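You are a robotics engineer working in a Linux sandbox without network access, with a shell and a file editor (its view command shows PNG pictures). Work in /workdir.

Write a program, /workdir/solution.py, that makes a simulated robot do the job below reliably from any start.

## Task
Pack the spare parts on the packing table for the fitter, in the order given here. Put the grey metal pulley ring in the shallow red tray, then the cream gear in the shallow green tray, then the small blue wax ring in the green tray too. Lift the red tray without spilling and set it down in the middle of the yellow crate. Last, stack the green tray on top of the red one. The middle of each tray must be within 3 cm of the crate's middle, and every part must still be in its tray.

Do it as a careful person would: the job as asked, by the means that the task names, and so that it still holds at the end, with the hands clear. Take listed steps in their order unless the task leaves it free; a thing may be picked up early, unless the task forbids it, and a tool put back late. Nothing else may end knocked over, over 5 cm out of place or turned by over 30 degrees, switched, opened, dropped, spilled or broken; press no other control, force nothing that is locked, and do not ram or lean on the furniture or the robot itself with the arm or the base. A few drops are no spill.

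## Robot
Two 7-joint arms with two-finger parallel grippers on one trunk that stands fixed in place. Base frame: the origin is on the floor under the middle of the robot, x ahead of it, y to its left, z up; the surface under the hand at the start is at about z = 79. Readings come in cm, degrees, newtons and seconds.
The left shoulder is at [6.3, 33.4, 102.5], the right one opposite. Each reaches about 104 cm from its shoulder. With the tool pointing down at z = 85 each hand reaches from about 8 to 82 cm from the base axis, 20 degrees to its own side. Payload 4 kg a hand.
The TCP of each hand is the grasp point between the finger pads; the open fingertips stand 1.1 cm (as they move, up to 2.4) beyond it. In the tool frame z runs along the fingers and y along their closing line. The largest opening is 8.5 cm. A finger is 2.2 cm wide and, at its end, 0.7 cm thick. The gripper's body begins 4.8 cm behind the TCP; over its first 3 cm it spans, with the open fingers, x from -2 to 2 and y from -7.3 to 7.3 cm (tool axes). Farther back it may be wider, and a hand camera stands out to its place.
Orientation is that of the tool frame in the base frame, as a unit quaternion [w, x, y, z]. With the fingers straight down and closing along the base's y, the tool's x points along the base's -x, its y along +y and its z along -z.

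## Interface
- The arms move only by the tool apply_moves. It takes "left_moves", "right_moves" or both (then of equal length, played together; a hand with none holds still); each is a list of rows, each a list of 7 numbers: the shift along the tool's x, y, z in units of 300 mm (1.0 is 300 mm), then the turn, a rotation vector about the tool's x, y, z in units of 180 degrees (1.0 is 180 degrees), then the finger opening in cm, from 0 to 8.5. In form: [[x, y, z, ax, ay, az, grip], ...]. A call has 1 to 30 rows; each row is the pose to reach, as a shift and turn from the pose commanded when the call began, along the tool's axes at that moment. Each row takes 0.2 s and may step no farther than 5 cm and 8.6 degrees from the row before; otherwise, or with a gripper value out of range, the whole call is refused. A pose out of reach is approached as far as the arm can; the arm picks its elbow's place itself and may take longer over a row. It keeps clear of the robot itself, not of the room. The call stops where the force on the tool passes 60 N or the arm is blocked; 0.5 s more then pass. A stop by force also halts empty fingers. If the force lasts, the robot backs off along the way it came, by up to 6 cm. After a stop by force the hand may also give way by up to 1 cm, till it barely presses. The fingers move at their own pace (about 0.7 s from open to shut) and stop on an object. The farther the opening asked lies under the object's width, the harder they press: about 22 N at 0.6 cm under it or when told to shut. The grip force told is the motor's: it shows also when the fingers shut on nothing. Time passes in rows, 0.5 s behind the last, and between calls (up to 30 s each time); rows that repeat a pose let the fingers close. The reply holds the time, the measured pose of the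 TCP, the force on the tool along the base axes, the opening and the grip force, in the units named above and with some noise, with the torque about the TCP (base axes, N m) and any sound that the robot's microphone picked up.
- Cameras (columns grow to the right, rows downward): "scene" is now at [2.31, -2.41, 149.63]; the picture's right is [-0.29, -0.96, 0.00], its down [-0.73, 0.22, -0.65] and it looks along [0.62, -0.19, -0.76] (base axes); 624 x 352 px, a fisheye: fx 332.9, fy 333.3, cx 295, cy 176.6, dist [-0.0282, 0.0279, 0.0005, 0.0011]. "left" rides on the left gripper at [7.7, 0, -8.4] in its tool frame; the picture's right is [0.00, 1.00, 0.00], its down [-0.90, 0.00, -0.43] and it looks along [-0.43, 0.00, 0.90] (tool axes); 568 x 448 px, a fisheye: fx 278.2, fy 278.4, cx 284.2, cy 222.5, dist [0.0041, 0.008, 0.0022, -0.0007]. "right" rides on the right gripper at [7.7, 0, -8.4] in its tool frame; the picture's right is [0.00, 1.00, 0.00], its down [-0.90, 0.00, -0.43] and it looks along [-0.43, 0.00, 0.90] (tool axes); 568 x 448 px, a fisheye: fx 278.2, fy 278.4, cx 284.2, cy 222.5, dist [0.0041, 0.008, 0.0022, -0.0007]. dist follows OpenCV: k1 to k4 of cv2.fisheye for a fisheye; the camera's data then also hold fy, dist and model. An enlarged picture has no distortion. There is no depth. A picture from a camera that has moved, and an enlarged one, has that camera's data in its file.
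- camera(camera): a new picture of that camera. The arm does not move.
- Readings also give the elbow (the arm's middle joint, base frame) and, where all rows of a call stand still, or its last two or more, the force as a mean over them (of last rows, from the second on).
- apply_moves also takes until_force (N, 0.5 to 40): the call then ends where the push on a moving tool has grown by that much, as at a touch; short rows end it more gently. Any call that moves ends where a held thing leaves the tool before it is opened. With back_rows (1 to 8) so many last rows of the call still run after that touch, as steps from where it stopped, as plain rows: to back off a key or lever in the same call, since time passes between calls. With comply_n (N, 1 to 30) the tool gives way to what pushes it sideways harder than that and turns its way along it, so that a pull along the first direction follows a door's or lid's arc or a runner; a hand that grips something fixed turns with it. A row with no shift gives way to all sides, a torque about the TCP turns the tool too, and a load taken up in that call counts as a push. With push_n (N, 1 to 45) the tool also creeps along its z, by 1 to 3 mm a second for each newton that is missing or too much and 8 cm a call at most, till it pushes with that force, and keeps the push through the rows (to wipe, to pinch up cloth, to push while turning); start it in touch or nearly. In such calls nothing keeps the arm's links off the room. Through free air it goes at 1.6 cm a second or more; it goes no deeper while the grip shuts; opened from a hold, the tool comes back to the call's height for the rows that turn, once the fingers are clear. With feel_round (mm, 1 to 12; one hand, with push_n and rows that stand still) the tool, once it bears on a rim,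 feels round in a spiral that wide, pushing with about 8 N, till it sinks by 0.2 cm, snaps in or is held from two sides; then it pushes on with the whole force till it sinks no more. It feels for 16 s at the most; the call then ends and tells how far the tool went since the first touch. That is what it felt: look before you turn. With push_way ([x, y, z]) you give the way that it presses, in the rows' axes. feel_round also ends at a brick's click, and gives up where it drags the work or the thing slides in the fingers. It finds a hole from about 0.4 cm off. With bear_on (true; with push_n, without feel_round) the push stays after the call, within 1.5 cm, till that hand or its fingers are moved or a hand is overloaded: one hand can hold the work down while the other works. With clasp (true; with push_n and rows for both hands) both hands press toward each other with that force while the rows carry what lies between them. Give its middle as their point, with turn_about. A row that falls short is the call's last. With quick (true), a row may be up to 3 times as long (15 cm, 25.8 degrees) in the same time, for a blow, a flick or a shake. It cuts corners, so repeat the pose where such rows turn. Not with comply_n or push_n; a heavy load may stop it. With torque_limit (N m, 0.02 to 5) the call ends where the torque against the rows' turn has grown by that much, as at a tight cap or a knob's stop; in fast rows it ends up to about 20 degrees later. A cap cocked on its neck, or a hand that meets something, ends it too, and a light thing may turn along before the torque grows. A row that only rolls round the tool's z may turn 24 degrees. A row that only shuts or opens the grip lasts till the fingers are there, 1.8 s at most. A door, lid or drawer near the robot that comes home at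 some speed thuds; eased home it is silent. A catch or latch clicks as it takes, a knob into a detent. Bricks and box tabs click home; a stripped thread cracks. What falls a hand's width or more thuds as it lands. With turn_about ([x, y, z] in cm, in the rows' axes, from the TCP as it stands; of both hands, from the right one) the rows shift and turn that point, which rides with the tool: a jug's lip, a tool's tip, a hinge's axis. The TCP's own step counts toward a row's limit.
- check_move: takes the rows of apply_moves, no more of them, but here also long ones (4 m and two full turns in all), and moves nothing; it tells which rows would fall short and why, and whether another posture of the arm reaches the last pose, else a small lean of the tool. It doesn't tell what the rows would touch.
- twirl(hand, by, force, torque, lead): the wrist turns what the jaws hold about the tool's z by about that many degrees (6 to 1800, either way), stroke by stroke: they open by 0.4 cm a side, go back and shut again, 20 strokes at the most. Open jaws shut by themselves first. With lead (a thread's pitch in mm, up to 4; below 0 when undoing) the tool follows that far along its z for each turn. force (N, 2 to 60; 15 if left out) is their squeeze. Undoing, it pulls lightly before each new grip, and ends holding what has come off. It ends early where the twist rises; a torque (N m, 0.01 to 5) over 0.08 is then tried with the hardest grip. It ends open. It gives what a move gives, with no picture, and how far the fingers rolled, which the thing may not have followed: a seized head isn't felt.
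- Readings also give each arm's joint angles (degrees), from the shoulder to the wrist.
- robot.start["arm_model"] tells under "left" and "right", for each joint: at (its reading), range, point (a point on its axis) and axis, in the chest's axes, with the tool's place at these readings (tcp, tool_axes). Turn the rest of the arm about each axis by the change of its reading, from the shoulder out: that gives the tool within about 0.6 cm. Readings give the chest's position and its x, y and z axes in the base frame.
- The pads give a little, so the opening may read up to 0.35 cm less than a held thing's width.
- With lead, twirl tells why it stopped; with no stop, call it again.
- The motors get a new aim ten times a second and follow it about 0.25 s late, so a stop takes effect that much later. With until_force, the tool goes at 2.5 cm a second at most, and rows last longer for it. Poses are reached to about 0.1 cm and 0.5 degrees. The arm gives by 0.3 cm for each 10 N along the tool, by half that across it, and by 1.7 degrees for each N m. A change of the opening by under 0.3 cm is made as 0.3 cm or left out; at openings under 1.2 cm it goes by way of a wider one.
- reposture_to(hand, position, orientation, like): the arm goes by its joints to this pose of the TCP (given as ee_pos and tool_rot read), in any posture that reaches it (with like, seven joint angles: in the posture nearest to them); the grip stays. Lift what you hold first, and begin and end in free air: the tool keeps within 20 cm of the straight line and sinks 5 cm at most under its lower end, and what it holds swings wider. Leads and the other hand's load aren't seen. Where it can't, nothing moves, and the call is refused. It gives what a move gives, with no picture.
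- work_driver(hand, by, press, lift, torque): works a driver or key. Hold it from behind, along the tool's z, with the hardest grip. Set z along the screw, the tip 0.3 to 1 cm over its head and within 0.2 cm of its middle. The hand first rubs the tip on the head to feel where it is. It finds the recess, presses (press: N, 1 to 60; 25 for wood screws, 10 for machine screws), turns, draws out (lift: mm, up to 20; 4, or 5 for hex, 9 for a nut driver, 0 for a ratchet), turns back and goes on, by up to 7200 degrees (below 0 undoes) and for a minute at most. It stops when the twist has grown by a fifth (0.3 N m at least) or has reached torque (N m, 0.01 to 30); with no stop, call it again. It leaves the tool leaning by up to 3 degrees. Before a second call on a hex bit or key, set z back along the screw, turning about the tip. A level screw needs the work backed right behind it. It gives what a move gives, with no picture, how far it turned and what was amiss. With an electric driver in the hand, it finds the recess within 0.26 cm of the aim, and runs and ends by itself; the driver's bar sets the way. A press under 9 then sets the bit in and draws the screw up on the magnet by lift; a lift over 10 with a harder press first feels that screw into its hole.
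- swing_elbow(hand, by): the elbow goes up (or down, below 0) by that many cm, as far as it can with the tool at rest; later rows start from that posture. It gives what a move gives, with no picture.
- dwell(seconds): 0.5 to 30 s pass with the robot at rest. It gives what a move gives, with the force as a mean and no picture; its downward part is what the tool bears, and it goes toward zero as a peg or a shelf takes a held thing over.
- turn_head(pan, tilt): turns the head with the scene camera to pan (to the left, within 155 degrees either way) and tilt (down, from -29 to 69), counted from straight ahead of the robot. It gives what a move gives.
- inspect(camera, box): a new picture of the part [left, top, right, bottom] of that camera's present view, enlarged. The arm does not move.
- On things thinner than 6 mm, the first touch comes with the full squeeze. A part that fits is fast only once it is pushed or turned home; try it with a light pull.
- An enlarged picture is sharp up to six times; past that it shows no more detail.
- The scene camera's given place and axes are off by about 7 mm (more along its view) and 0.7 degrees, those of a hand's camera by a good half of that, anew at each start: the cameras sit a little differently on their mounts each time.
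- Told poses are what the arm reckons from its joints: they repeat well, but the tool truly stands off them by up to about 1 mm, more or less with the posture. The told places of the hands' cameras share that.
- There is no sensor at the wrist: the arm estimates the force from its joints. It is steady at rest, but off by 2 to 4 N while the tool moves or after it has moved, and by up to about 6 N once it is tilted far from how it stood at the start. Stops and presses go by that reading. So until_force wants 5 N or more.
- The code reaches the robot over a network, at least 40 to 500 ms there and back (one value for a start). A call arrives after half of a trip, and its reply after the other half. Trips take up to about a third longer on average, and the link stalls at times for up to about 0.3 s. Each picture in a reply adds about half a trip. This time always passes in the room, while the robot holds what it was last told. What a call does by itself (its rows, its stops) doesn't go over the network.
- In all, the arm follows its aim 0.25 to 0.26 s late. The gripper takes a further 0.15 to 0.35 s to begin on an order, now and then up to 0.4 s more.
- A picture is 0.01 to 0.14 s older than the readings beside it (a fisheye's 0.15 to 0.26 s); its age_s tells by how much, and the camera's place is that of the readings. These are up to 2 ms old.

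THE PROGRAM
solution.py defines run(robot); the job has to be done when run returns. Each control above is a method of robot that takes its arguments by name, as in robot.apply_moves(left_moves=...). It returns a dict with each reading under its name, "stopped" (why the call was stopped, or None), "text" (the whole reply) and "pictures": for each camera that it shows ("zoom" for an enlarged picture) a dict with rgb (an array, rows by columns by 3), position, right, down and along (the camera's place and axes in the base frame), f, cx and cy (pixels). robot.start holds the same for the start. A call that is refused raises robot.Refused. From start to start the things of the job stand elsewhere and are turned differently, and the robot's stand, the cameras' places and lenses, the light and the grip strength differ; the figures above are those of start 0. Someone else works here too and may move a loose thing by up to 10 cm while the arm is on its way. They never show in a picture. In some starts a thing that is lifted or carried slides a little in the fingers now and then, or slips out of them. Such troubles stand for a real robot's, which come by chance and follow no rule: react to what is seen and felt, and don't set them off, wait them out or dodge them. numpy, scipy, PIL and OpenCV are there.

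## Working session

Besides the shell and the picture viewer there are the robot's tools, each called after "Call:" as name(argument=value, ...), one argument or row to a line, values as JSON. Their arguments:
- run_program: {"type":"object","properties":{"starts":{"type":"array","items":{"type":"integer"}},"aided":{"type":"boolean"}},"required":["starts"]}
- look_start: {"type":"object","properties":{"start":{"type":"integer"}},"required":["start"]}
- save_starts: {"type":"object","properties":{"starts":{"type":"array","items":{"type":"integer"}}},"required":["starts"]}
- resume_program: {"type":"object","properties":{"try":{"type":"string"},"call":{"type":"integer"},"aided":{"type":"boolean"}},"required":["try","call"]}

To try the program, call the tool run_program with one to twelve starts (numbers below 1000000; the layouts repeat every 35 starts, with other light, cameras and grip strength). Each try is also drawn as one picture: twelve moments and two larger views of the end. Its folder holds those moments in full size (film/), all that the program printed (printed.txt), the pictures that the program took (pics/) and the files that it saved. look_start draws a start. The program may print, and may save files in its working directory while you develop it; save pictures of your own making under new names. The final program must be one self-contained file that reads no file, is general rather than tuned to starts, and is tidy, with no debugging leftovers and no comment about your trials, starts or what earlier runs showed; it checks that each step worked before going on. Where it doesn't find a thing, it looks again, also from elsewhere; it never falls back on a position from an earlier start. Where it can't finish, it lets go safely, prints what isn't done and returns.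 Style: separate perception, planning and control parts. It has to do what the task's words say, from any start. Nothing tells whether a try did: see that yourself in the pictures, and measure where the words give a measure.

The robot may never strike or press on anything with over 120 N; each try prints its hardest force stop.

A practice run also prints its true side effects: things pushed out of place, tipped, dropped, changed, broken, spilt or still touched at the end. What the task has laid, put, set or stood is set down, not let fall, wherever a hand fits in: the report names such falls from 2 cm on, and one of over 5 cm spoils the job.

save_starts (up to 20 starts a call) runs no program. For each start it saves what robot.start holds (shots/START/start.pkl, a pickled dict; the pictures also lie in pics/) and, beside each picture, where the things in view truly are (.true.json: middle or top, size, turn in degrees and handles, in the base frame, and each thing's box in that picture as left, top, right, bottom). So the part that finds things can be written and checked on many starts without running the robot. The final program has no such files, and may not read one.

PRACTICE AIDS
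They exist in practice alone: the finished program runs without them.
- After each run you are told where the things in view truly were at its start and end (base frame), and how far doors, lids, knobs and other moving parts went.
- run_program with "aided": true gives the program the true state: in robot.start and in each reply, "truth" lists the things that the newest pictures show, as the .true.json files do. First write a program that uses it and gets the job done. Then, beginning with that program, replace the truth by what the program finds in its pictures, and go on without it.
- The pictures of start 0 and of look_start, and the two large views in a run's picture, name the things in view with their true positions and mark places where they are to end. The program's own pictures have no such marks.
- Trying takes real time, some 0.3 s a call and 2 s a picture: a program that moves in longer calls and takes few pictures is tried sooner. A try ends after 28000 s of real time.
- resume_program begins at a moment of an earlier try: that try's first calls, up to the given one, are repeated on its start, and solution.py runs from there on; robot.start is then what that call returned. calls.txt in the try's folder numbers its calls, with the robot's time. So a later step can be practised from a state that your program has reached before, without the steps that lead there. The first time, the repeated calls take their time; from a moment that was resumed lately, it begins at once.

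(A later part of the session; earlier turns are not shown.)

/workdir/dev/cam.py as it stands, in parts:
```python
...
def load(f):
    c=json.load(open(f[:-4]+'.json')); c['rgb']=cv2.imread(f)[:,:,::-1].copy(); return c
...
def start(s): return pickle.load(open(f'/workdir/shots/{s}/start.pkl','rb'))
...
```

```bash
cd /workdir && cat src/b_see.py
```

```text
# ======================================================================================
# Perception
# ======================================================================================

def disc(radius):
    size = 2 * int(round(radius)) + 1
    return cv2.getStructuringElement(cv2.MORPH_ELLIPSE, (size, size))


def grown(mask, radius):
    return cv2.dilate(mask.astype(np.uint8), disc(radius)) > 0


def sample(image, pixels):
    """The image's values at a grid of pixel positions; zero outside it."""
    return cv2.remap(image, pixels.astype(np.float32), None, cv2.INTER_LINEAR)


def plane_grid(area, z, step):
    """Points on a level plane; rows run along x and columns along y."""
    x, y = np.meshgrid(*(np.arange(low, high, step) for low, high in area), indexing="ij")
    return np.stack([x, y, np.full_like(x, z)], axis=-1)


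def area_around(point, half):
    return [(point[0] - half, point[0] + half), (point[1] - half, point[1] + half)]


class Camera:
    """What is learnt about one camera: its colour cast and how it really sits on its mount."""

    def __init__(self, name):
        self.name = name
        self.cast = None
        self.mount = np.zeros(6)
        self.spread = np.repeat((0.7, 0.7) if name == "scene" else (0.4, 0.4), 3)
        self.calibrated = False


class View:
    """One picture, balanced so that the table is white, with its camera's geometry."""

    def __init__(self, camera, picture, limbs):
        self.camera = camera
        self.told = Pose(picture["position"], Rotation.from_matrix(
            np.array([picture["right"], picture["down"], picture["along"]]).T).as_matrix())
        self.focal = np.array([picture["f"], picture.get("fy", picture["f"])])
        self.centre = np.array([picture["cx"], picture["cy"]])
        self.angles = np.linspace(0, 1.5, 600)
        if "dist" in picture:
            self.radii = self.angles * np.polyval([*picture["dist"][::-1], 1], self.angles ** 2)
        else:
            self.radii = np.tan(self.angles)
        raw = np.asarray(picture["rgb"], np.float32)
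        self.size = np.array(raw.shape[1::-1])
        on_limbs = self._cover(limbs)
        self.rgb = self._balance(raw, on_limbs)
        smooth = cv2.GaussianBlur(self.rgb, (0, 0), 0.8)
        self.brightness = smooth.max(axis=2)
        self.saturation = 1 - smooth.min(axis=2) / (self.brightness + 1e-3)
        self.hidden = on_limbs | (cv2.morphologyEx((self.brightness < 0.2).astype(np.uint8), cv2.MORPH_OPEN, disc(4)) > 0)
        self.masks = {box: box.colour(*np.moveaxis(smooth, 2, 0)) for box in BOXES}
        self._outlines = {}

    @property
    def pose(self):
        return self.told.nudged(self.camera.mount)

    def project(self, points):
        local = self.pose.local(points)
        off_axis = length(local[..., :2]) + 1e-9
        radius = np.interp(np.arctan2(off_axis, local[..., 2]), self.angles, self.radii)
        return self.centre + self.focal * local[..., :2] * (radius / off_axis)[..., None]

    def rays(self, pixels):
        """Unit directions, in the camera's axes, of the rays through these pixels."""
        flat = (pixels - self.centre) / self.focal
        radius = length(flat) + 1e-9
        angle = np.interp(radius, self.radii, self.angles)
        return np.concatenate([flat * (np.sin(angle) / radius)[..., None], np.cos(angle)[..., None]], axis=-1)

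    def on_plane(self, pixels, z):
        pose = self.pose
        rays = self.rays(pixels) @ pose.R.T
        return pose.p + rays * ((z - pose.p[2]) / np.minimum(rays[..., 2], -1e-3))[..., None]

    def lookup(self, mask, pixels):
        """A mask's values at pixel positions; False outside the picture."""
        index = np.round(pixels).astype(int)
        inside = np.all((index >= 0) & (index < self.size), axis=-1)
        index = np.clip(index, 0, self.size - 1)
        return inside & mask[index[..., 1], index[..., 0]]

    def shows(self, points):
        return self.lookup(~self.hidden, self.project(points))

    def _cover(self, balls):
        """The pixels that a set of balls (x, y, z, radius) covers."""
        mask = np.zeros(self.size[::-1], np.uint8)
        local = self.pose.local(balls[:, :3])
        for ball, pixel, ahead, distance in zip(balls, self.project(balls[:, :3]), local[:, 2], length(local)):
            if ahead > 0 and distance > 1.5 * ball[3]:
                radius = 1.1 * self.focal[0] * np.arcsin(ball[3] / distance)
                cv2.circle(mask, tuple(int(v) for v in pixel), int(radius), 1, -1)
        return mask > 0

    def _balance(self, raw, on_limbs):
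        """Takes out the camera's colour cast, which stays, and its exposure, which varies."""
        pixels = self.project(plane_grid(((26, 100), (-65, 65)), TABLE_Z, 1.0)).reshape(-1, 2)
        columns, rows = np.round(pixels[self.lookup(~on_limbs, pixels)]).astype(int).T
        colours = raw[rows, columns] if len(rows) > 200 else raw[::8, ::8].reshape(-1, 3)
        if self.camera.cast is None:
            pale = colours[(colours.min(axis=1) > 0.68 * colours.max(axis=1)) & (colours.min(axis=1) > 70)]
            if (pale.max(axis=1) < 245).sum() > 100:
                pale = pale[pale.max(axis=1) < 245]
            white = np.median(pale, axis=0) if len(pale) else np.ones(3)
            self.camera.cast = (white / white.mean()).astype(np.float32)
        levels = (colours / self.camera.cast).max(axis=1)
        white = np.percentile(levels[levels >= 0.3 * levels.max()], 70)
        return raw / self.camera.cast / np.float32(white)

    def outline(self, box):
        """Rays, in the camera's axes, to the border of the patch that has the box's colour."""
        if box not in self._outlines:
            self._outlines[box] = self.rays(self._border(self._patch(box)))
        return self._outlines[box]

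    def _patch(self, box):
        """The largest blob of the box's colour over the table, with the blobs that lie close by."""
        mask = cv2.morphologyEx(self.masks[box].astype(np.uint8), cv2.MORPH_OPEN, disc(1))
        _, labels, stats, middles = cv2.connectedComponentsWithStats(mask)
        places = self.on_plane(middles, TABLE_Z + box.height / 2)[:, :2]
        low, high = np.array(WORK_AREA).T
        areas = stats[:, cv2.CC_STAT_AREA] * np.all((places > low) & (places < high), axis=1)
        areas[0] = 0
        near = length(places - places[areas.argmax()]) < 1.8 * box.half[0]
        return (near & (areas > max(60, 0.03 * areas.max())))[labels].astype(np.uint8)

    def _border(self, patch):
        """Points on a patch's outer border, to a fraction of a pixel, where nothing hides it."""
        contours, _ = cv2.findContours(patch, cv2.RETR_EXTERNAL, cv2.CHAIN_APPROX_NONE)
        if not contours:
            return np.zeros((0, 2))
        points = np.concatenate(contours)[:, 0]
        points = points[::max(1, len(points) // 300)]
        soft = cv2.GaussianBlur(cv2.drawContours(np.zeros(patch.shape, np.float32), contours, -1, 1, -1), (0, 0), 2)
        normals = -np.stack([cv2.Sobel(soft, -1, 1, 0), cv2.Sobel(soft, -1, 0, 1)], -1)[points[:, 1], points[:, 0]]
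        normals /= length(normals)[:, None] + 1e-9
        steps = np.arange(-1.5, 4.1, 0.25)
        tracks = points[:, None] + steps[:, None] * normals[:, None]
        colours = sample(self.rgb, tracks)
        contrast = colours[:, 0] - colours[:, -1]
        share = np.einsum("nsc,nc->ns", colours - colours[:, -1:], contrast) / (length(contrast)[:, None] ** 2 + 1e-6)
        crossing = steps[0] + 0.25 * (np.clip((share - 0.5) * 4 + 0.5, 0, 1).sum(axis=1) - 0.5)
        clear = self.lookup(~grown(self.hidden, 2), tracks).all(axis=1) & (length(contrast) > 0.3)
        return (points + crossing[:, None] * normals)[clear]


# ---- trays and crate: their outline is fitted to the border of their colour ----

SIDES = np.array([(1, 0), (-1, 0), (0, 1), (0, -1)])


def side_gaps(box, pose, eye, rays):
    """How far each ray passes outside each of the box's four sides, and the angle that 1 cm spans there."""
    origin, rays = pose.local(eye.p), rays @ (eye.R.T @ pose.R)
    fall = np.minimum(rays[:, 2], -1e-3)
    outward, heights = box.profile.T
    ranges = (heights[:, None] - origin[2]) / fall
    across = rays[:, :2] @ SIDES.T
    gaps = SIDES @ origin[:2] + ranges[..., None] * across - np.repeat(box.half, 2) - outward[:, None, None]
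    return gaps.min(axis=0), -fall[:, None] / np.hypot(fall[:, None], across) / ranges[0][:, None]


def outline_errors(box, pose, view, eye=None):
    """How many pixels each border point lies outside the box's outline, and by which side it lies."""
    gaps, scale = side_gaps(box, pose, eye or view.pose, view.outline(box))
    errors = gaps * scale * view.focal[0]
    return errors.max(axis=1), errors.argmax(axis=1)


def softened(errors, scale):
    """Errors whose squares grow ever more slowly beyond the scale, so that stray points count little."""
    return np.sign(errors) * scale * np.sqrt(np.log1p((errors / scale) ** 2))


def fit_box(box, pose, views, spread):
    """The pose that fits the views best; spread tells how freely each of its six numbers may change."""
    spread = np.asarray(spread, float)
    free = spread > 0

    def changed(values):
        change = np.zeros(6)
        change[free] = values * spread[free]
        return pose.nudged(change)

    def residuals(values, scale):
        errors = [softened(outline_errors(box, changed(values), view)[0], scale) for view in views]
        return np.concatenate([*errors, 2 * values])

    values = np.zeros(free.sum())
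    for scale in (4.0, 0.8):
        values = least_squares(residuals, values, args=(scale,), method="lm", max_nfev=25 * (len(values) + 1)).x
    return changed(values)


def guess_box(box, view, z):
    """A rough level pose: for each heading the box is pushed up against the border of its colour."""
    eye, best = view.pose, (-np.inf, None)
    for heading in range(0, 180, 3):
        frame = Pose.level(0, 0, z, heading)
        gaps, _ = side_gaps(box, frame, eye, view.outline(box))
        reach = np.percentile(gaps, 97, axis=0)
        for x, y in itertools.product((reach[0], -reach[1]), (reach[2], -reach[3])):
            errors = (gaps - SIDES @ (x, y)).max(axis=1)
            score = np.exp(-(errors / 0.6) ** 2).sum() - 2 * (errors > 1.0).sum()
            if score > best[0]:
                best = score, frame @ Pose((x, y, 0))
    return best[1]


class Sighting:
    """How well a box's pose agrees with one view."""

    def __init__(self, box, pose, view):
        self.box, self.pose, self.view = box, pose, view
        self.range = length(pose.p - view.pose.p)
        errors, sides = outline_errors(box, pose, view)
        tolerance = 1.5 if view.camera.calibrated else 2.5
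        on_edge = np.abs(errors) < tolerance
        self.score = on_edge.mean() - 2 * (errors > 2 * tolerance).mean()
        rays = view.outline(box) @ view.pose.R.T
        drop = (pose.p[2] + box.height - view.pose.p[2]) / np.minimum(rays[:, 2], -1e-3)
        rim = pose.local(view.pose.p + rays * drop[:, None])
        self.seen = np.array([len(np.unique(np.round(rim[on_edge & (sides == side), 1 - side // 2])))
                              for side in range(4)])   # cm of each side that lie on the border

    @property
    def fits(self):
        return self.score > 0.45 and self.seen.sum() >= 10

    @property
    def pinned(self):
        """An end and a flank are seen, so that the box cannot slide either way."""
        return self.fits and min(self.seen[:2].max(), self.seen[2:].max()) >= 5

    @property
    def certain(self):
        """Enough is seen to tell the box's length from its width, too."""
        return self.pinned and ((self.seen >= 5).sum() >= 3 or self.seen.max() > 2 * self.box.half[1] + 4)


ON_A_SURFACE = (10, 10, 0, 0, 0, 30)


def sight_box(box, view, z, expected=None):
    """Finds a box that stands level at height z. A part of it will do where it was expected."""
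    if len(view.outline(box)) < 30:
        return None
    fresh = Sighting(box, fit_box(box, guess_box(box, view, z), [view], ON_A_SURFACE), view)
    if expected is not None:
        followed = Sighting(box, fit_box(box, expected, [view], (1, 1, 0, 0, 0, 3)), view)
        if followed.pinned and followed.score > fresh.score - 0.1 and length(followed.pose.p - expected.p) < 3:
            return followed
    return fresh if fresh.certain else None


def calibrate(sightings):
    """Finds the cameras' mounts and the boxes' poses that let all sightings agree; returns the poses."""
    cameras = list({s.view.camera: None for s in sightings})
    poses = {s.box: s.pose for s in sorted(sightings, key=lambda s: -s.range)}

    def unpacked(values):
        mounts = {camera: values[6 * i:6 * i + 6] * camera.spread for i, camera in enumerate(cameras)}
        shifts = values[6 * len(cameras):].reshape(-1, 3)
        return mounts, {box: poses[box].nudged((x, y, 0, 0, 0, a)) for box, (x, y, a) in zip(poses, shifts)}

    def residuals(values, scale):
        mounts, boxes = unpacked(values)
        errors = [outline_errors(s.box, boxes[s.box], s.view, s.view.told.nudged(mounts[s.view.camera]))[0]
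                  for s in sightings]
        return np.concatenate([softened(np.concatenate(errors), scale), 4 * values[:6 * len(cameras)]])

    values = np.zeros(6 * len(cameras) + 3 * len(poses))
    for scale in (5.0, 0.8):
        values = least_squares(residuals, values, args=(scale,), method="lm", max_nfev=12 * (len(values) + 1)).x
    mounts, poses = unpacked(values)
    for camera, mount in mounts.items():
        camera.mount, camera.calibrated = mount, True
    return poses


# ---- the parts: round edges of known size about a face of known colour ----

def part_scores(part, view, grid, step):
    """For each point of a grid at the height of the part's top: how much it looks like the part's middle."""
    pixels = view.project(grid)
    image = sample(view.rgb, pixels)
    visible = view.lookup(~view.hidden, pixels).astype(np.float32)
    reach = np.arange(-int(part.radius / step) - 3, int(part.radius / step) + 4) * step
    x, y = np.meshgrid(reach, reach, indexing="ij")
    radius, angle = np.hypot(x, y), np.arctan2(y, x)

    def mean(values, weights, phase=1):
        return cv2.filter2D(values, -1, (weights * phase / weights.sum()).astype(np.float32))

    blur = max(step, 0.18 if part is GEAR else 0.07)
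    smooth = cv2.GaussianBlur(image, (0, 0), 0.8 * blur / step)
    along_x, along_y = (slope * (blur / step) for slope in np.gradient(smooth, axis=(0, 1)))
    usable = cv2.erode(visible, disc(2 * blur / step))
    weight = usable / ((along_x ** 2 + along_y ** 2).sum(axis=2) + 0.04 ** 2)
    even, odd = (along_x ** 2 - along_y ** 2).sum(axis=2) * weight, 2 * (along_x * along_y).sum(axis=2) * weight
    rings = [np.exp(-0.5 * ((radius - circle) / blur) ** 2) for circle in part.circles]
    roundness = np.mean([mean(even, ring, np.cos(2 * angle)) + mean(odd, ring, np.sin(2 * angle)) for ring in rings], axis=0)

    on_face = (radius > part.face[0]) & (radius < part.face[1])
    red, green, blue = np.moveaxis(mean(image, on_face), 2, 0)
    level = (red + green + blue) / 3 + 1e-3
    brightness, warmth, tint = part.colour
    mismatch = (((level - brightness) / 0.25) ** 2 + (((red - blue) / level - warmth) / (0.08 + 0.3 * abs(warmth))) ** 2
                + (((green - (red + blue) / 2) / level - tint) / 0.12) ** 2)
    score = np.maximum(roundness, 0) * np.exp(-0.5 * mismatch)
    if part.hole:
        score *= np.clip((1 - mean(image.mean(axis=2), radius < part.hole) / level) / 0.25, 0, 1)
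    return score * (mean(visible, on_face) > 0.7)


def best_match(part, view, area, floor_z, step):
    """The likeliest place of the part within an area, on a floor at floor_z, and its score."""
    margin = part.radius + 3 * step
    grid = plane_grid([(low - margin, high + margin) for low, high in area], floor_z + part.height, step)
    inner = (slice(int(margin / step), -int(margin / step)),) * 2
    scores, grid = part_scores(part, view, grid, step)[inner], grid[inner]
    index = np.unravel_index(scores.argmax(), scores.shape)
    return grid[index] - part.height * UP, float(scores[index])
```

```bash
cd /workdir && cat dev/cam.py dev/tsee.py dev/tparts.py dev/lib0.py dev/grid.py dev/table.py
```

```text
import numpy as np, cv2, json
def load(f):
    c=json.load(open(f[:-4]+'.json')); c['rgb']=cv2.imread(f)[:,:,::-1].copy(); return c
def proj(c,P):
    A=np.array([c['right'],c['down'],c['along']]); q=(np.asarray(P,float)-c['position'])@A.T
    r=np.hypot(q[...,0],q[...,1])+1e-12
    if 'dist' in c:
        th=np.arctan2(r,q[...,2]); k=c['dist']; t2=th*th
        td=th*(1+t2*(k[0]+t2*(k[1]+t2*(k[2]+t2*k[3]))))
    else: td=r/q[...,2]
    return np.stack([c['cx']+c['f']*td*q[...,0]/r,c['cy']+c.get('fy',c['f'])*td*q[...,1]/r],-1)
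def ortho(c,cx,cy,z,half,res):
    n=int(2*half/res); a=(np.arange(n)-n/2+.5)*res
    X,Y=np.meshgrid(cx-a,cy-a,indexing='ij')
    uv=proj(c,np.stack([X,Y,np.full_like(X,z)],-1)).astype(np.float32)
    return cv2.remap(c['rgb'],uv[...,0],uv[...,1],cv2.INTER_CUBIC)
def gridded(im,half,res,step=1):
    im=im.copy(); n=im.shape[0]
    for k in np.arange(-int(half),int(half)+1,step):
        p=int(round(n/2+k/res-.5))
        if 0<=p<n:
            im[p,::4]=(255,0,255) if k==0 else (0,0,255); im[::4,p]=(255,0,255) if k==0 else (0,0,255)
    return im
import pickle, os
NAMES={'bare pulley':'pulley','nylon change gear':'gear','wax ring':'wax','failed sample tray':'red','passed sample tray':'green','steamed yarn crate':'crate','cartridge fuse':'fuse'}
def start(s): return pickle.load(open(f'/workdir/shots/{s}/start.pkl','rb'))
def truths(s):
    T={}
    for c in ['scene','left','right']:
        for t in json.load(open(f'/workdir/shots/{s}/pics/000_{c}.true.json'))['things']:
            n=NAMES.get(t['name'])
            if n and 'centre' in t: T[n]=(np.array(t['centre'][:2]),t['yaw'])
            elif n and n not in T: T[n]=(np.array(t['top'][:2]),t['yaw'])
    return T
import sys,time; sys.path.insert(0,'dev')
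from cam import start,truths
exec(open('src/a_head.py').read()+open('src/b_see.py').read())
np.set_printoptions(precision=2,suppress=True,linewidth=200)
def limbs(d,skip):
    B=[]
    for h,sg in (('left',1),('right',-1)):
        q=d[h+'_tool_rot']; R=Rotation.from_quat([*q[1:],q[0]]).as_matrix(); p=np.array(d[h+'_ee_pos'])
        S=np.array([6,33*sg,102.5]); W=p-31*R[:,2]
        pts=[S-[0,0,14],S,np.array(d[h+'_elbow'])]+([W,p-4*R[:,2]] if h!=skip else [])
        for a,b in zip(pts,pts[1:]):
            for t in np.linspace(0,1,12): B.append([*(a+(b-a)*t),6.5])
    return np.array(B)
KEY={RED:'red',GREEN:'green',CRATE:'crate',PULLEY:'pulley',GEAR:'gear',WAX:'wax'}
if __name__=='__main__':
    E={}; tb=0; 
    for s in range(80):
        d=start(s); T=truths(s)
        for cn,pic in d['pictures'].items():
            v=View(Camera(cn),pic,limbs(d,cn))
            for b in BOXES:
                t=time.time(); r=sight_box(b,v,79); tb+=time.time()-t
                xy,yaw=T[KEY[b]]
                if r is None: E.setdefault((cn,b.name,'none'),[]).append(s); continue
                e=length(r.pose.p[:2]-xy); a=abs(wrap(r.pose.heading-yaw,180))
                E.setdefault((cn,b.name),[]).append((e,a,r.score))
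                if e>3.5 or a>4: print('BAD',s,cn,b.name,round(e,1),round(a,1),round(r.score,2),r.seen,round(r.range))
    for k,v in sorted(E.items()):
        print(k,len(v), v[:20] if len(k)==3 else np.percentile(v,[0,50,100],axis=0).T.ravel())
    print(tb/720)
import sys; sys.path.insert(0,'dev')
from tsee import *
E={}; tb=0
for s in range(80):
    d=start(s); T=truths(s)
    for cn,pic in d['pictures'].items():
        v=View(Camera(cn),pic,limbs(d,cn))
        for p in PARTS:
            step=0.3 if cn=='scene' else 0.2
            area=WORK_AREA if cn=='scene' else area_around(v.pose.p,35)
            t=time.time()
            g=plane_grid(area,79+p.height,step); sc=part_scores(p,v,g,step); tb+=time.time()-t
            dist=length(g[...,:2]-T[KEY[p]][0])
            a=np.linspace(0,6.28,12); ring=np.c_[T[KEY[p]][0][0]+p.radius*np.cos(a),T[KEY[p]][0][1]+p.radius*np.sin(a),0*a+81]
            vis=v.shows(ring).all() and not v.lookup(v.masks[CRATE],v.project(ring)).any() and dist.min()<1 and (cn=='scene' or length(ring[0,:2]-v.pose.p[:2])<30)
            if vis: E.setdefault((cn=='scene',p.name,'true'),[]).append((sc[dist<4].max(),s))
            f=np.where(dist>5,sc,0); i=np.unravel_index(f.argmax(),f.shape)
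            E.setdefault((cn=='scene',p.name,'false'),[]).append((f.max(),s,*g[i][:2]))
for k,v in sorted(E.items()):
    v=np.array(sorted(v,reverse=k[2]=='false')); print(k,len(v),np.percentile(v[:,0],[0,5,50,95,100]), v[:4].round(2).tolist())
print(tb/720)
import numpy as np, cv2, time, pickle
from scipy.spatial.transform import Rotation as Rot

def q2R(q): return Rot.from_quat([q[1],q[2],q[3],q[0]]).as_matrix()
def R2q(R):
    q=Rot.from_matrix(R).as_quat(); return [q[3],q[0],q[1],q[2]]
DOWN=np.diag([-1.,1,-1])
def Rz(a): return Rot.from_euler('z',a,degrees=True).as_matrix()
def Ry(a): return Rot.from_euler('y',a,degrees=True).as_matrix()
def Rx(a): return Rot.from_euler('x',a,degrees=True).as_matrix()
class Arm:
    def __init__(s,robot,hand):
        s.r=robot; s.h=hand; s.last=robot.start
        s.p=np.array(robot.start[hand+'_ee_pos']); s.R=q2R(robot.start[hand+'_tool_rot']); s.g=8.5
    def sync(s,rep):
        s.last=rep; s.p=np.array(rep[s.h+'_ee_pos']); s.R=q2R(rep[s.h+'_tool_rot'])
    def go(s,p=None,R=None,g=None,step=4.0,astep=7.0,hold=0,**kw):
        p=s.p if p is None else np.array(p,float); R=s.R if R is None else R
        if g is not None: s.g=g
        d=s.R.T@(p-s.p); w=Rot.from_matrix(s.R.T@R).as_rotvec(degrees=True)
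        n=int(max(1,np.ceil(np.linalg.norm(d)/step),np.ceil(np.linalg.norm(w)/astep)))
        if n+hold>30:
            f=20/n
            s.go(s.p+(p-s.p)*f, s.R@Rot.from_rotvec(w*f,degrees=True).as_matrix(),step=step,astep=astep,**kw)
            return s.go(p,R,step=step,astep=astep,hold=hold,**kw)
        rows=[[*(d*k/n/30),*(w*k/n/180),s.g] for k in list(range(1,n+1))+[n]*hold]
        rows=[[float(x) for x in r] for r in rows]
        t=time.time()
        rep=s.r.apply_moves(**{s.h+'_moves':rows},**kw)
        s.last=rep
        h=s.h
        print('go',h,np.round(p,1),'->',rep[h+'_ee_pos'],'F',rep[h+'_force'],'T',rep[h+'_wrist_torque'],'w',rep[h+'_grip_width'],rep[h+'_grip_force'],'stop',rep['stopped'],'t',rep['time'],'J7',rep[h+'_joint angles'][6])
        if rep['stopped'] or np.linalg.norm(np.array(rep[h+'_ee_pos'])-p)>1: 
            print([l for l in rep['text'].split(chr(10)) if not l.startswith(('left_','right_','chest','head','time'))]); s.sync(rep)
        else: s.p=p; s.R=R
        return rep
def truth(rep,name):
    t=rep['truth']
    if isinstance(t,dict): t=t['things']
    for x in t:
        if x['name']==name and 'centre' in x: return x
import sys, cv2, numpy as np, os
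out=sys.argv[1]; cols=int(sys.argv[2]); files=sys.argv[3:]
W=int(os.environ.get('W',568)); H=int(os.environ.get('H',448))
M=np.zeros((((len(files)+cols-1)//cols)*H,cols*W,3),np.uint8)
for k,f in enumerate(files):
    im=cv2.imread(f); s=min(W/im.shape[1],H/im.shape[0]); im=cv2.resize(im,None,fx=s,fy=s,interpolation=cv2.INTER_AREA if s<1 else cv2.INTER_CUBIC)[:H,:W]
    cv2.putText(im,os.path.basename(f),(5,16),0,0.5,(255,0,255),1)
    M[(k//cols)*H:(k//cols)*H+im.shape[0],(k%cols)*W:(k%cols)*W+im.shape[1]]=im
cv2.imwrite(out,M)
import pickle, json, glob
for s in range(40):
    d=pickle.load(open(f'shots/{s}/start.pkl','rb'))
    T={}
    seen={}
    for c in ['scene','left','right']:
        for t in json.load(open(f'shots/{s}/pics/000_{c}.true.json'))['things']:
            if 'centre' in t: T[t['name']]=t; seen.setdefault(t['name'],[]).append(c[0])
    print(s,'L',d['left_ee_pos'],'R',d['right_ee_pos'],d['head pan, tilt'],d['chest position'])
    for n in sorted(T):
        t=T[n]; print('    ',n.ljust(20),t['centre'],t.get('size'),t.get('yaw'),t.get('foot_top_z'),''.join(seen[n]))
```

```bash
cd /workdir && ls runs/004_start0 runs/004_start0/pics && cat dev/e2.py && cat runs/004_start0/printed.txt | cut -c1-260 && cat dev/t.py
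```

```text
runs/004_start0:
calls.txt
film
film.png
pics
printed.txt
solution.py

runs/004_start0/pics:
000_left.json
000_left.png
000_right.json
000_right.png
000_scene.json
000_scene.png
024_left.json
024_left.png
033_left.json
033_left.png
042_left.json
042_left.png
045_left.json
045_left.png
051_left.json
051_left.png
055_left.json
055_left.png
056_scene.json
056_scene.png
072_left.json
072_left.png
076_left.json
076_left.png
077_scene.json
077_scene.png
def tr(A,n):
    t=truth(A.last,n); print('   T',n,t); return np.array(t['centre'])
def weigh(robot,A):
    r=robot.dwell(seconds=1.0); A.last=r; print('   dwell',r[A.h+'_force'],r[A.h+'_wrist_torque'],r[A.h+'_grip_width'],r[A.h+'_grip_force'],r[A.h+'_ee_pos'],r[A.h+'_tool_rot'])
def run(robot):
    L=Arm(robot,'left'); R=Arm(robot,'right')
    P='bare pulley'; RT='failed sample tray'
    L.go([55,45,105],Rz(90)@DOWN)
    L.go([55,50,84],Rz(150)@DOWN)
    for g in (8.5,6,4,1.2):
        L.go([55,50,83.5],g=g,hold=4)
        L.go([55,50,79],until_force=6,step=0.5)
        weigh(robot,L)
    L.go([55,50,90],g=8.5)
    pu=tr(L,P)
    L.go([pu[0],pu[1],88],Rz(180)@DOWN)
    pu=tr(L,P)
    L.go([pu[0],pu[1],85])
    robot.camera(camera='left')
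    L.go([pu[0],pu[1],80.8],until_force=8,step=1)
    weigh(robot,L)
    L.go(g=0); weigh(robot,L)
    L.go([pu[0],pu[1],88]); weigh(robot,L); tr(L,P)
    robot.camera(camera='left')
    rt=tr(L,RT)
    L.go([rt[0]+1.5,rt[1],88])
    L.go([rt[0]+1.5,rt[1],83])
    L.go([rt[0]+1.5,rt[1],80.8],until_force=6,step=0.5); weigh(robot,L)
    L.go(g=8.5); tr(L,P)
    L.go([rt[0]+1.5,rt[1],90]); tr(L,P)
    robot.camera(camera='left')
    # near long wall
    rt=tr(L,RT)
    L.go([rt[0]-7.2,rt[1],88],Rz(90)@DOWN,g=3.0)
    robot.camera(camera='left')
    L.go([rt[0]-7.2,rt[1],82.2],until_force=8,step=1); weigh(robot,L)
    L.go(g=0); weigh(robot,L); tr(L,RT)
    robot.camera(camera='left')
    L.go([rt[0]-7.2,rt[1],90],step=1); weigh(robot,L); tr(L,RT); tr(L,P)
    robot.camera(camera='left'); robot.camera(camera='scene')
    robot.dwell(seconds=10); weigh(robot,L); tr(L,RT)
    L.go([rt[0]-7.2,rt[1],82.0],until_force=8,step=1); weigh(robot,L); tr(L,RT)
    L.go(g=3); tr(L,RT)
    L.go([rt[0]-7.2,rt[1],90]); rt=tr(L,RT)
    # short wall
    L.go([rt[0],rt[1]+10.2,88],Rz(180)@DOWN,g=3.0)
    L.go([rt[0],rt[1]+10.2,82.2],until_force=8,step=1); weigh(robot,L)
    L.go(g=0); weigh(robot,L); tr(L,RT)
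    robot.camera(camera='left')
    L.go([rt[0],rt[1]+10.2,90],step=1); weigh(robot,L); tr(L,RT); tr(L,P)
    robot.camera(camera='left'); robot.camera(camera='scene')
    robot.dwell(seconds=10); weigh(robot,L); tr(L,RT)
    L.go([rt[0],rt[1]+10.2,82.0],until_force=8,step=1); weigh(robot,L); tr(L,RT)
    L.go(g=3); tr(L,RT)
    L.go([rt[0],rt[1]+10.2,95]); rt=tr(L,RT)
go left [ 55.  45. 105.] -> [55.04, 44.92, 105.13] F [-0.9, 0.8, -0.6] T [-0.05, -0.12, 0.12] w 8.51 0.1 stop None t 4.1 J7 111.4
go left [55. 50. 84.] -> [55.0, 50.02, 84.05] F [-0.2, 0.7, 1.8] T [-0.13, -0.18, 0.12] w 8.51 0.0 stop None t 6.9 J7 70.3
go left [55.  50.  83.5] -> [55.08, 50.02, 83.6] F [-0.8, 1.1, 1.8] T [-0.18, -0.19, 0.09] w 8.51 0.1 stop None t 9.6 J7 70.6
go left [55. 50. 79.] -> [55.06, 50.1, 80.09] F [-1.5, 1.3, 2.2] T [-0.17, -0.23, 0.05] w 8.51 0.3 stop stopped in row 9 (left hand): the force on the tool changed by as much as was asked; the commanded pose now lies on the row's line, as far along as the tool
["left joints allow a turn about the tool's z of: [170.0, -270.0]", "stopped in row 9 (left hand): the force on the tool changed by as much as was asked; the commanded pose now lies on the row's line, as far along as the tool got"]
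   dwell [-0.8, 0.8, 0.8] [-0.1, -0.22, 0.05] 8.51 0.0 [55.05, 50.01, 80.1] [0.001, 0.966, -0.26, 0.001]
go left [55.  50.  83.5] -> [54.98, 49.95, 83.49] F [0.0, 0.0, -0.3] T [0.01, -0.17, 0.13] w 6.05 0.1 stop None t 16.2 J7 69.8
go left [55. 50. 79.] -> [54.98, 49.96, 80.89] F [0.1, 0.2, 3.1] T [-0.06, -0.1, 0.14] w 6.05 0.6 stop stopped in row 8 (left hand): the force on the tool changed by as much as was asked; the commanded pose now lies on the row's line, as far along as the tool 
["left joints allow a turn about the tool's z of: [170.0, -270.0]", "stopped in row 8 (left hand): the force on the tool changed by as much as was asked; the commanded pose now lies on the row's line, as far along as the tool got"]
   dwell [0.1, 0.1, 2.6] [-0.05, -0.09, 0.14] 6.05 0.3 [54.99, 49.94, 80.89] [-0.001, 0.966, -0.26, 0.0]
go left [55.  50.  83.5] -> [54.98, 49.94, 83.45] F [-1.0, 0.7, 0.0] T [0.05, -0.28, 0.04] w 4.03 0.1 stop None t 22.5 J7 69.4
go left [55. 50. 79.] -> [54.94, 50.02, 81.24] F [-1.0, 0.5, 2.6] T [-0.04, -0.23, 0.11] w 4.03 0.0 stop stopped in row 6 (left hand): the force on the tool changed by as much as was asked; the commanded pose now lies on the row's line, as far along as the too
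["left joints allow a turn about the tool's z of: [170.0, -270.0]", "stopped in row 6 (left hand): the force on the tool changed by as much as was asked; the commanded pose now lies on the row's line, as far along as the tool got"]
   dwell [-0.6, 0.0, 1.7] [-0.03, -0.24, 0.12] 4.03 0.2 [54.97, 49.99, 81.24] [-0.001, 0.966, -0.26, 0.0]
go left [55.  50.  83.5] -> [55.04, 49.96, 83.47] F [-1.5, 0.8, -0.5] T [-0.04, -0.42, 0.1] w 1.25 0.0 stop None t 28.6 J7 68.9
go left [55. 50. 79.] -> [55.02, 49.97, 81.42] F [-1.1, 1.3, 3.4] T [-0.12, -0.16, 0.17] w 1.25 0.3 stop stopped in row 6 (left hand): the force on the tool changed by as much as was asked; the commanded pose now lies on the row's line, as far along as the too
["left joints allow a turn about the tool's z of: [170.0, -270.0]", "stopped in row 6 (left hand): the force on the tool changed by as much as was asked; the commanded pose now lies on the row's line, as far along as the tool got"]
   dwell [-0.7, 1.3, 2.6] [-0.12, -0.17, 0.18] 1.25 0.0 [55.04, 49.97, 81.42] [-0.001, 0.966, -0.26, 0.0]
go left [55. 50. 90.] -> [54.97, 49.97, 90.02] F [-1.5, 0.4, 1.3] T [-0.09, -0.42, 0.04] w 8.51 0.1 stop None t 34.8 J7 65.6
   T bare pulley {'name': 'bare pulley', 'centre': [63.2, 38.1, 80.0], 'size': [8.0, 7.6, 2.0], 'yaw': -25.0, 'tilt': 0, 'foot_top_z': [79.0, 81.0]}
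go left [63.2 38.1 88. ] -> [63.18, 38.06, 88.03] F [-2.7, 1.3, 0.3] T [-0.12, -0.44, 0.21] w 8.51 0.0 stop None t 36.9 J7 24.5
   T bare pulley {'name': 'bare pulley', 'centre': [63.2, 38.1, 80.0], 'size': [8.0, 7.6, 2.0], 'yaw': -25.0, 'tilt': 0, 'foot_top_z': [79.0, 81.0]}
go left [63.2 38.1 85. ] -> [63.22, 38.17, 85.06] F [-0.1, -0.1, 0.2] T [0.13, -0.12, 0.09] w 8.51 0.1 stop None t 38.0 J7 25.4
go left [63.2 38.1 80.8] -> [63.25, 38.12, 80.79] F [-1.3, -1.2, 0.4] T [0.23, -0.32, 0.18] w 8.51 0.1 stop None t 41.3 J7 27.2
   dwell [-1.3, -1.3, 0.5] [0.25, -0.32, 0.18] 8.51 0.1 [63.23, 38.07, 80.82] [-0.001, 1.0, 0.001, 0.001]
go left [63.2 38.1 80.8] -> [63.2, 38.06, 80.81] F [-1.1, -1.3, 0.7] T [0.27, -0.34, 0.17] w 7.95 21.3 stop None t 45.3 J7 27.1
   dwell [-1.3, -1.3, 1.1] [0.29, -0.31, 0.17] 7.95 21.8 [63.19, 38.06, 80.81] [-0.001, 1.0, 0.001, 0.001]
go left [63.2 38.1 88. ] -> [63.15, 38.13, 87.97] F [0.0, 0.6, -2.1] T [-0.03, -0.01, -0.01] w 7.95 21.9 stop None t 48.5 J7 24.3
   dwell [-0.3, 0.6, -1.7] [-0.04, -0.05, -0.02] 7.95 21.7 [63.2, 38.11, 88.04] [-0.001, 1.0, 0.001, 0.001]
   T bare pulley {'name': 'bare pulley', 'centre': [63.2, 38.1, 87.2], 'size': [8.0, 7.6, 2.0], 'yaw': -25.0, 'tilt': 0, 'foot_top_z': [86.2, 88.2]}
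   T failed sample tray {'name': 'failed sample tray', 'centre': [37.5, 33.0, 80.7], 'size': [21.6, 15.6, 3.5], 'yaw': -90.0, 'tilt': 0, 'foot_top_z': [79.0, 82.5]}
go left [39. 33. 88.] -> [39.01, 32.94, 87.97] F [-0.3, 0.8, -0.7] T [-0.08, -0.09, -0.02] w 7.87 20.5 stop None t 53.5 J7 22.4
go left [39. 33. 83.] -> [39.02, 32.95, 82.89] F [-2.4, 0.6, -0.4] T [-0.13, -0.31, 0.08] w 7.87 19.9 stop None t 54.9 J7 29.7
go left [39.  33.  80.8] -> [39.06, 32.93, 81.37] F [-0.7, 1.0, -0.5] T [-0.14, -0.11, 0.18] w 7.87 19.8 stop stopped in row 5 (left hand): the force on the tool changed by as much as was asked; the commanded pose now lies on the row's line, as far along as th
["left joints allow a turn about the tool's z of: [250.0, -250.0]", "stopped in row 5 (left hand): the force on the tool changed by as much as was asked; the commanded pose now lies on the row's line, as far along as the tool got"]
   dwell [-0.1, 1.2, 0.8] [-0.21, -0.11, 0.18] 7.87 19.9 [39.06, 32.93, 81.38] [0.0, 1.0, 0.001, 0.001]
go left [39.1 32.9 81.4] -> [39.06, 32.93, 81.38] F [-0.4, 1.0, 0.7] T [-0.15, -0.09, 0.17] w 8.51 0.2 stop None t 60.4 J7 32.0
   T bare pulley {'name': 'bare pulley', 'centre': [39.0, 33.0, 80.4], 'size': [8.0, 7.6, 2.0], 'yaw': -28.0, 'tilt': 0, 'foot_top_z': [79.4, 81.4]}
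go left [39. 33. 90.] -> [39.0, 33.06, 89.97] F [-0.6, 1.2, -0.5] T [-0.18, -0.23, 0.07] w 8.51 0.1 stop None t 62.0 J7 19.0
   T bare pulley {'name': 'bare pulley', 'centre': [39.0, 33.0, 80.4], 'size': [8.0, 7.6, 2.0], 'yaw': -28.0, 'tilt': 0, 'foot_top_z': [79.4, 81.4]}
   T failed sample tray {'name': 'failed sample tray', 'centre': [37.5, 33.0, 80.7], 'size': [21.6, 15.6, 3.5], 'yaw': -90.0, 'tilt': 0, 'foot_top_z': [79.0, 82.5]}
go left [30.3 33.  88. ] -> [30.27, 33.06, 87.94] F [-0.7, -0.1, 0.1] T [0.04, -0.18, 0.13] w 3.04 0.1 stop None t 66.2 J7 96.7
go left [30.3 33.  82.2] -> [30.29, 33.05, 82.15] F [-1.0, -1.2, 0.0] T [0.14, -0.27, 0.17] w 3.04 0.1 stop None t 70.1 J7 109.4
   dwell [-0.7, -0.4, 0.3] [0.05, -0.22, 0.16] 3.04 0.1 [30.25, 33.02, 82.15] [-0.001, 0.708, -0.706, 0.001]
go left [30.3 33.  82.2] -> [30.25, 33.02, 82.15] F [-0.9, -0.2, 0.3] T [-0.01, -0.34, 0.13] w 1.15 22.4 stop None t 73.6 J7 109.5
   dwell [-1.4, -0.6, 0.5] [0.3, -0.37, 0.23] 1.15 21.5 [30.24, 33.01, 82.17] [-0.003, 0.708, -0.707, 0.002]
   T failed sample tray {'name': 'failed sample tray', 'centre': [37.5, 33.0, 80.8], 'size': [21.6, 15.6, 3.5], 'yaw': -90.0, 'tilt': 0, 'foot_top_z': [79.0, 82.5]}
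go left [30.3 33.  90. ] -> [30.25, 33.03, 90.01] F [-0.5, 0.1, -3.2] T [0.05, 0.04, 0.01] w 1.15 22.2 stop None t 78.8 J7 94.2
   dwell [-0.5, -0.2, -3.2] [0.09, 0.03, 0.0] 1.15 21.8 [30.27, 33.04, 89.97] [0.002, 0.708, -0.706, -0.002]
   T failed sample tray {'name': 'failed sample tray', 'centre': [37.5, 33.1, 88.4], 'size': [21.6, 15.6, 3.5], 'yaw': -90.0, 'tilt': 2, 'foot_top_z': [86.4, 90.3]}
   T bare pulley {'name': 'bare pulley', 'centre': [39.0, 33.0, 88.0], 'size': [8.0, 7.6, 2.0], 'yaw': -28.0, 'tilt': 2, 'foot_top_z': [86.8, 89.1]}
   dwell [-0.6, -0.1, -3.2] [0.09, 0.02, 0.0] 1.15 21.7 [30.27, 33.04, 89.97] [0.002, 0.708, -0.706, -0.002]
   T failed sample tray {'name': 'failed sample tray', 'centre': [37.4, 33.1, 88.3], 'size': [21.6, 15.6, 3.5], 'yaw': -90.0, 'tilt': 2, 'foot_top_z': [86.3, 90.3]}
go left [30.3 33.  82. ] -> [30.26, 33.06, 82.19] F [-1.4, 1.6, -0.3] T [-0.45, -0.34, -0.07] w 1.15 21.9 stop stopped in row 8 (left hand): the force on the tool changed by as much as was asked; the commanded pose now lies on the row's line, as far along as t
["left joints allow a turn about the tool's z of: [190.0, -360.0]", "stopped in row 8 (left hand): the force on the tool changed by as much as was asked; the commanded pose now lies on the row's line, as far along as the tool got"]
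   dwell [-1.6, 0.5, 0.4] [0.21, -0.46, 0.02] 1.15 22.4 [30.28, 33.05, 82.21] [-0.004, 0.708, -0.706, 0.006]
   T failed sample tray {'name': 'failed sample tray', 'centre': [37.5, 33.1, 80.8], 'size': [21.6, 15.6, 3.5], 'yaw': -90.0, 'tilt': 0, 'foot_top_z': [79.0, 82.6]}
go left [30.3 33.1 82.2] -> [30.31, 33.04, 82.13] F [-1.5, 1.2, 0.7] T [-0.17, -0.27, -0.01] w 3.01 0.1 stop None t 103.2 J7 110.9
   T failed sample tray {'name': 'failed sample tray', 'centre': [37.5, 33.1, 80.7], 'size': [21.6, 15.6, 3.5], 'yaw': -90.0, 'tilt': 0, 'foot_top_z': [79.0, 82.5]}
go left [30.3 33.  90. ] -> [30.33, 33.0, 89.99] F [0.1, -0.3, -0.5] T [0.17, -0.08, 0.05] w 3.01 0.0 stop None t 104.5 J7 94.7
   T failed sample tray {'name': 'failed sample tray', 'centre': [37.5, 33.1, 80.7], 'size': [21.6, 15.6, 3.5], 'yaw': -90.0, 'tilt': 0, 'foot_top_z': [79.0, 82.5]}
go left [37.5 43.3 88. ] -> [37.62, 43.29, 87.86] F [-0.1, -0.5, 0.1] T [0.16, -0.16, 0.17] w 3.01 0.0 stop None t 108.1 J7 43.1
go left [37.5 43.3 82.2] -> [37.51, 43.28, 82.11] F [-1.6, -0.2, 0.1] T [0.04, -0.38, 0.13] w 3.01 0.1 stop None t 111.3 J7 52.4
   dwell [-1.6, -0.2, 0.1] [0.04, -0.38, 0.14] 3.01 0.1 [37.52, 43.28, 82.11] [0.0, 1.0, -0.002, -0.006]
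go left [37.5 43.3 82.2] -> [37.52, 43.28, 82.11] F [-1.5, 0.0, 0.0] T [-0.1, -0.44, 0.18] w 1.15 21.7 stop None t 114.9 J7 52.7
   dwell [-1.6, 0.3, -0.5] [-0.45, -0.4, -0.05] 1.15 22.3 [37.51, 43.26, 82.12] [0.004, 1.0, -0.002, -0.006]
   T failed sample tray {'name': 'failed sample tray', 'centre': [37.5, 33.1, 80.8], 'size': [21.6, 15.6, 3.5], 'yaw': -90.0, 'tilt': 0, 'foot_top_z': [79.0, 82.5]}
go left [37.5 43.3 90. ] -> [37.64, 43.29, 89.88] F [-1.4, 1.2, -2.9] T [0.16, -0.34, -0.13] w 1.15 21.8 stop None t 120.1 J7 39.6
   dwell [-0.8, 1.0, -2.8] [0.18, -0.24, -0.14] 1.15 22.2 [37.62, 43.26, 89.9] [-0.004, 1.0, -0.002, -0.007]
   T failed sample tray {'name': 'failed sample tray', 'centre': [37.5, 33.1, 88.2], 'size': [21.6, 15.6, 3.5], 'yaw': -90.0, 'tilt': 2, 'foot_top_z': [86.0, 90.3]}
   T bare pulley {'name': 'bare pulley', 'centre': [39.1, 33.1, 87.8], 'size': [8.0, 7.6, 2.0], 'yaw': -28.0, 'tilt': 2, 'foot_top_z': [86.6, 89.0]}
   dwell [-0.9, 0.9, -2.8] [0.19, -0.25, -0.13] 1.2 22.1 [37.62, 43.26, 89.9] [-0.003, 1.0, -0.002, -0.007]
   T failed sample tray {'name': 'failed sample tray', 'centre': [37.5, 33.1, 88.1], 'size': [21.6, 15.6, 3.5], 'yaw': -90.0, 'tilt': 2, 'foot_top_z': [86.0, 90.3]}
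go left [37.5 43.3 82. ] -> [37.55, 43.25, 82.19] F [-0.8, 0.9, 2.0] T [-0.19, -0.32, 0.05] w 1.15 22.1 stop stopped in row 8 (left hand): the force on the tool changed by as much as was asked; the commanded pose now lies on the row's line, as far along as the
["left joints allow a turn about the tool's z of: [230.0, -270.0]", "stopped in row 8 (left hand): the force on the tool changed by as much as was asked; the commanded pose now lies on the row's line, as far along as the tool got"]
   dwell [-1.0, 0.6, -0.9] [0.14, -0.17, 0.09] 1.15 21.8 [37.57, 43.24, 82.17] [0.006, 1.0, -0.003, -0.004]
   T failed sample tray {'name': 'failed sample tray', 'centre': [37.5, 33.1, 80.8], 'size': [21.6, 15.6, 3.5], 'yaw': -90.0, 'tilt': 0, 'foot_top_z': [79.0, 82.5]}
go left [37.6 43.2 82.2] -> [37.58, 43.22, 82.17] F [-0.2, -0.2, 0.9] T [0.08, -0.1, 0.06] w 3.01 0.1 stop None t 144.4 J7 53.3
   T failed sample tray {'name': 'failed sample tray', 'centre': [37.5, 33.1, 80.7], 'size': [21.6, 15.6, 3.5], 'yaw': -90.0, 'tilt': 0, 'foot_top_z': [79.0, 82.5]}
go left [37.5 43.3 95. ] -> [37.54, 43.08, 94.9] F [-0.6, 0.8, -0.5] T [0.0, -0.18, 0.05] w 3.01 0.1 stop None t 146.2 J7 33.8
   T failed sample tray {'name': 'failed sample tray', 'centre': [37.5, 33.1, 80.7], 'size': [21.6, 15.6, 3.5], 'yaw': -90.0, 'tilt': 0, 'foot_top_z': [79.0, 82.5]}
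import sys; sys.path.insert(0,'dev')
from tsee import *
ims=[]
for s,cn in [(0,'scene'),(13,'scene'),(46,'scene'),(0,'right'),(5,'right'),(6,'left'),(4,'left'),(21,'right'),(33,'right')]:
    d=start(s); v=View(Camera(cn),d['pictures'][cn],limbs(d,cn))
    r,g,b=np.moveaxis(cv2.GaussianBlur(v.rgb,(0,0),0.8),2,0)
    im=np.clip(v.rgb*200,0,255).astype(np.uint8)
    boxes=grown(np.any(list(v.masks.values()),axis=0),3)
    st=(v.saturation>0.58)&(v.brightness>0.3)&~boxes&~v.hidden
    st=cv2.morphologyEx(st.astype(np.uint8),cv2.MORPH_OPEN,disc(1))>0
    bare=(v.saturation<0.2)&(v.brightness>0.5)&~v.hidden
    im[st]=(255,0,255); im[bare]=(im[bare]*[0.8,1,0.8]).astype(np.uint8); im[v.hidden]=(0,0,120)
    M=np.zeros((448,624,3),np.uint8); M[:im.shape[0],:im.shape[1]]=im; ims.append(M)
cv2.imwrite('dev/g.png',np.vstack([np.hstack(ims[i:i+3]) for i in (0,3,6)])[:,:,::-1])
```

View /workdir/start0/pics/000_scene.png

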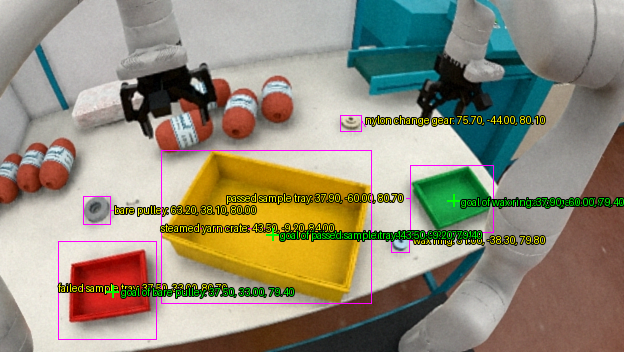

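```bash
cd /workdir && P=runs/004_start0/pics && python3 dev/grid.py dev/g.png 3 $P/024_left.png $P/033_left.png $P/042_left.png $P/045_left.png $P/051_left.png $P/055_left.png $P/072_left.png $P/076_left.png $P/077_scene.png && cat runs/004_start0/calls.txt | head -30; cat $P/024_left.json; python3 -c "
import pickle; d=pickle.load(open('shots/0/start.pkl','rb')); print(d.keys()); print(d['arm_model']); print(d['text'])"
```

```text
1 4.1 s apply_moves
2 6.9 s apply_moves
3 9.6 s apply_moves
4 12.3 s apply_moves
5 14.2 s dwell
6 16.2 s apply_moves
7 18.7 s apply_moves
8 20.6 s dwell
9 22.5 s apply_moves
10 24.8 s apply_moves
11 26.7 s dwell
12 28.6 s apply_moves
13 30.8 s apply_moves
14 32.8 s dwell
15 34.8 s apply_moves
16 36.9 s apply_moves
17 38.0 s apply_moves
18 38.4 s camera
19 41.3 s apply_moves
20 43.2 s dwell
21 45.3 s apply_moves
22 47.2 s dwell
23 48.5 s apply_moves
24 50.5 s dwell
25 51.0 s camera
26 53.5 s apply_moves
27 54.9 s apply_moves
28 56.9 s apply_moves
29 58.9 s dwell
30 60.4 s apply_moves
{"position": [70.81, 38.02, 93.5], "right": [0.0022, -1.0, -0.0035], "down": [-0.9031, -0.0036, 0.4295], "along": [-0.4295, 0.0022, -0.9031], "f": 278.2, "cx": 284.2, "cy": 222.5, "fy": 278.4, "dist": [0.0041, 0.008, 0.0022, -0.0007], "model": "fisheye", "age_s": 0.251}dict_keys(['stopped', 'text', 'time', 'left_ee_pos', 'left_tool_rot', 'left_force', 'left_wrist_torque', 'left_grip_width', 'left_grip_force', 'left_joint angles', 'left_elbow', 'right_ee_pos', 'right_tool_rot', 'right_force', 'right_wrist_torque', 'right_grip_width', 'right_grip_force', 'right_joint angles', 'right_elbow', 'chest position', 'chest axes', 'head pan, tilt', 'pictures', 'arm_model'])
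{'left': {'at': [33.2, 25.58, -4.4, 52.88, 1.91, 101.55, 143.23], 'range': [[-175.0, 175.0], [-126.0, 126.0], [-175.0, 175.0], [2.0, 145.0], [-175.0, 175.0], [-117.0, 117.0], [-175.0, 175.0]], 'point': [[6.0, 33.0, -12.84], [6.29, 33.45, 0.0], [14.24, 29.01, 18.98], [21.46, 23.53, 37.97], [37.43, 10.8, 42.19], [45.73, 4.57, 44.32], [45.73, 4.54, 27.57]], 'axis': [[0.0, 0.0, -1.0], [0.5475, 0.8368, 0.0], [0.3612, -0.2364, 0.902], [0.6039, 0.7964, -0.0331], [0.7846, -0.5865, 0.2012], [0.5988, 0.8009, -0.0005], [0.0006, -0.001, -1.0]], 'slides': [False, False, False, False, False, False, False], 'tcp': [45.73, 4.53, 13.37], 'tool_axes': [[-1.0, 0.0002, -0.0006], [0.0002, 1.0, -0.001], [0.0006, -0.001, -1.0]]}, 'right': {'at': [21.68, 12.56, 54.24, 88.55, -10.22, 84.1, -147.03], 'range': [[-175.0, 175.0], [-126.0, 126.0], [-175.0, 175.0], [2.0, 145.0], [-175.0, 175.0], [-117.0, 117.0], [-175.0, 175.0]], 'point': [[6.0, -33.0, -12.84], [6.2, -33.5, 0.0], [10.69, -32.4, 20.53], [15.27, -30.18, 40.96], [33.0, -40.93, 38.71], [41.85, -46.64, 37.62], [41.86, -46.63, 20.88]], 'axis': [[0.0, 0.0, 1.0], [-0.3694, 0.9293, 0.0], [-0.2021, -0.0803, -0.9761], [0.5201, 0.8357, -0.1764], [-0.8347, 0.5411, 0.1024], [0.544, 0.8391, 0.0001], [-0.0004, 0.0001, 1.0]], 'slides': [False, False, False, False, False, False, False], 'tcp': [41.87, -46.63, 6.67], 'tool_axes': [[-1.0, -0.0003, -0.0004], [-0.0003, 1.0, -0.0001], [0.0004, -0.0001, -1.0]]}}
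time: 0.0
left_ee_pos: [45.73, 4.53, 115.84]
left_tool_rot: [0.0, 0.0, 1.0, -0.001]
left_force: [0.0, 0.0, 0.0]
left_wrist_torque: [0.0, 0.0, 0.0]
left_grip_width: 8.51
left_grip_force: 0.0
left_joint angles: [33.2, 25.6, -4.4, 52.9, 1.9, 101.5, 143.2]
left_elbow: [21.5, 23.51, 140.48]
right_ee_pos: [41.88, -46.62, 109.17]
right_tool_rot: [0.0, 0.0, 1.0, 0.0]
right_force: [0.0, 0.0, 0.0]
right_wrist_torque: [0.0, 0.0, 0.0]
right_grip_width: 8.51
right_grip_force: 0.0
right_joint angles: [21.7, 12.6, 54.2, 88.6, -10.2, 84.1, -147.0]
right_elbow: [15.29, -30.19, 143.41]
chest position: [0.01, -0.0, 102.48]
chest axes: [[1.0, 0.0, 0.0], [0.0, 1.0, 0.0], [0.0, 0.0, 1.0]]
head pan, tilt: [-16.9, 49.6]
```

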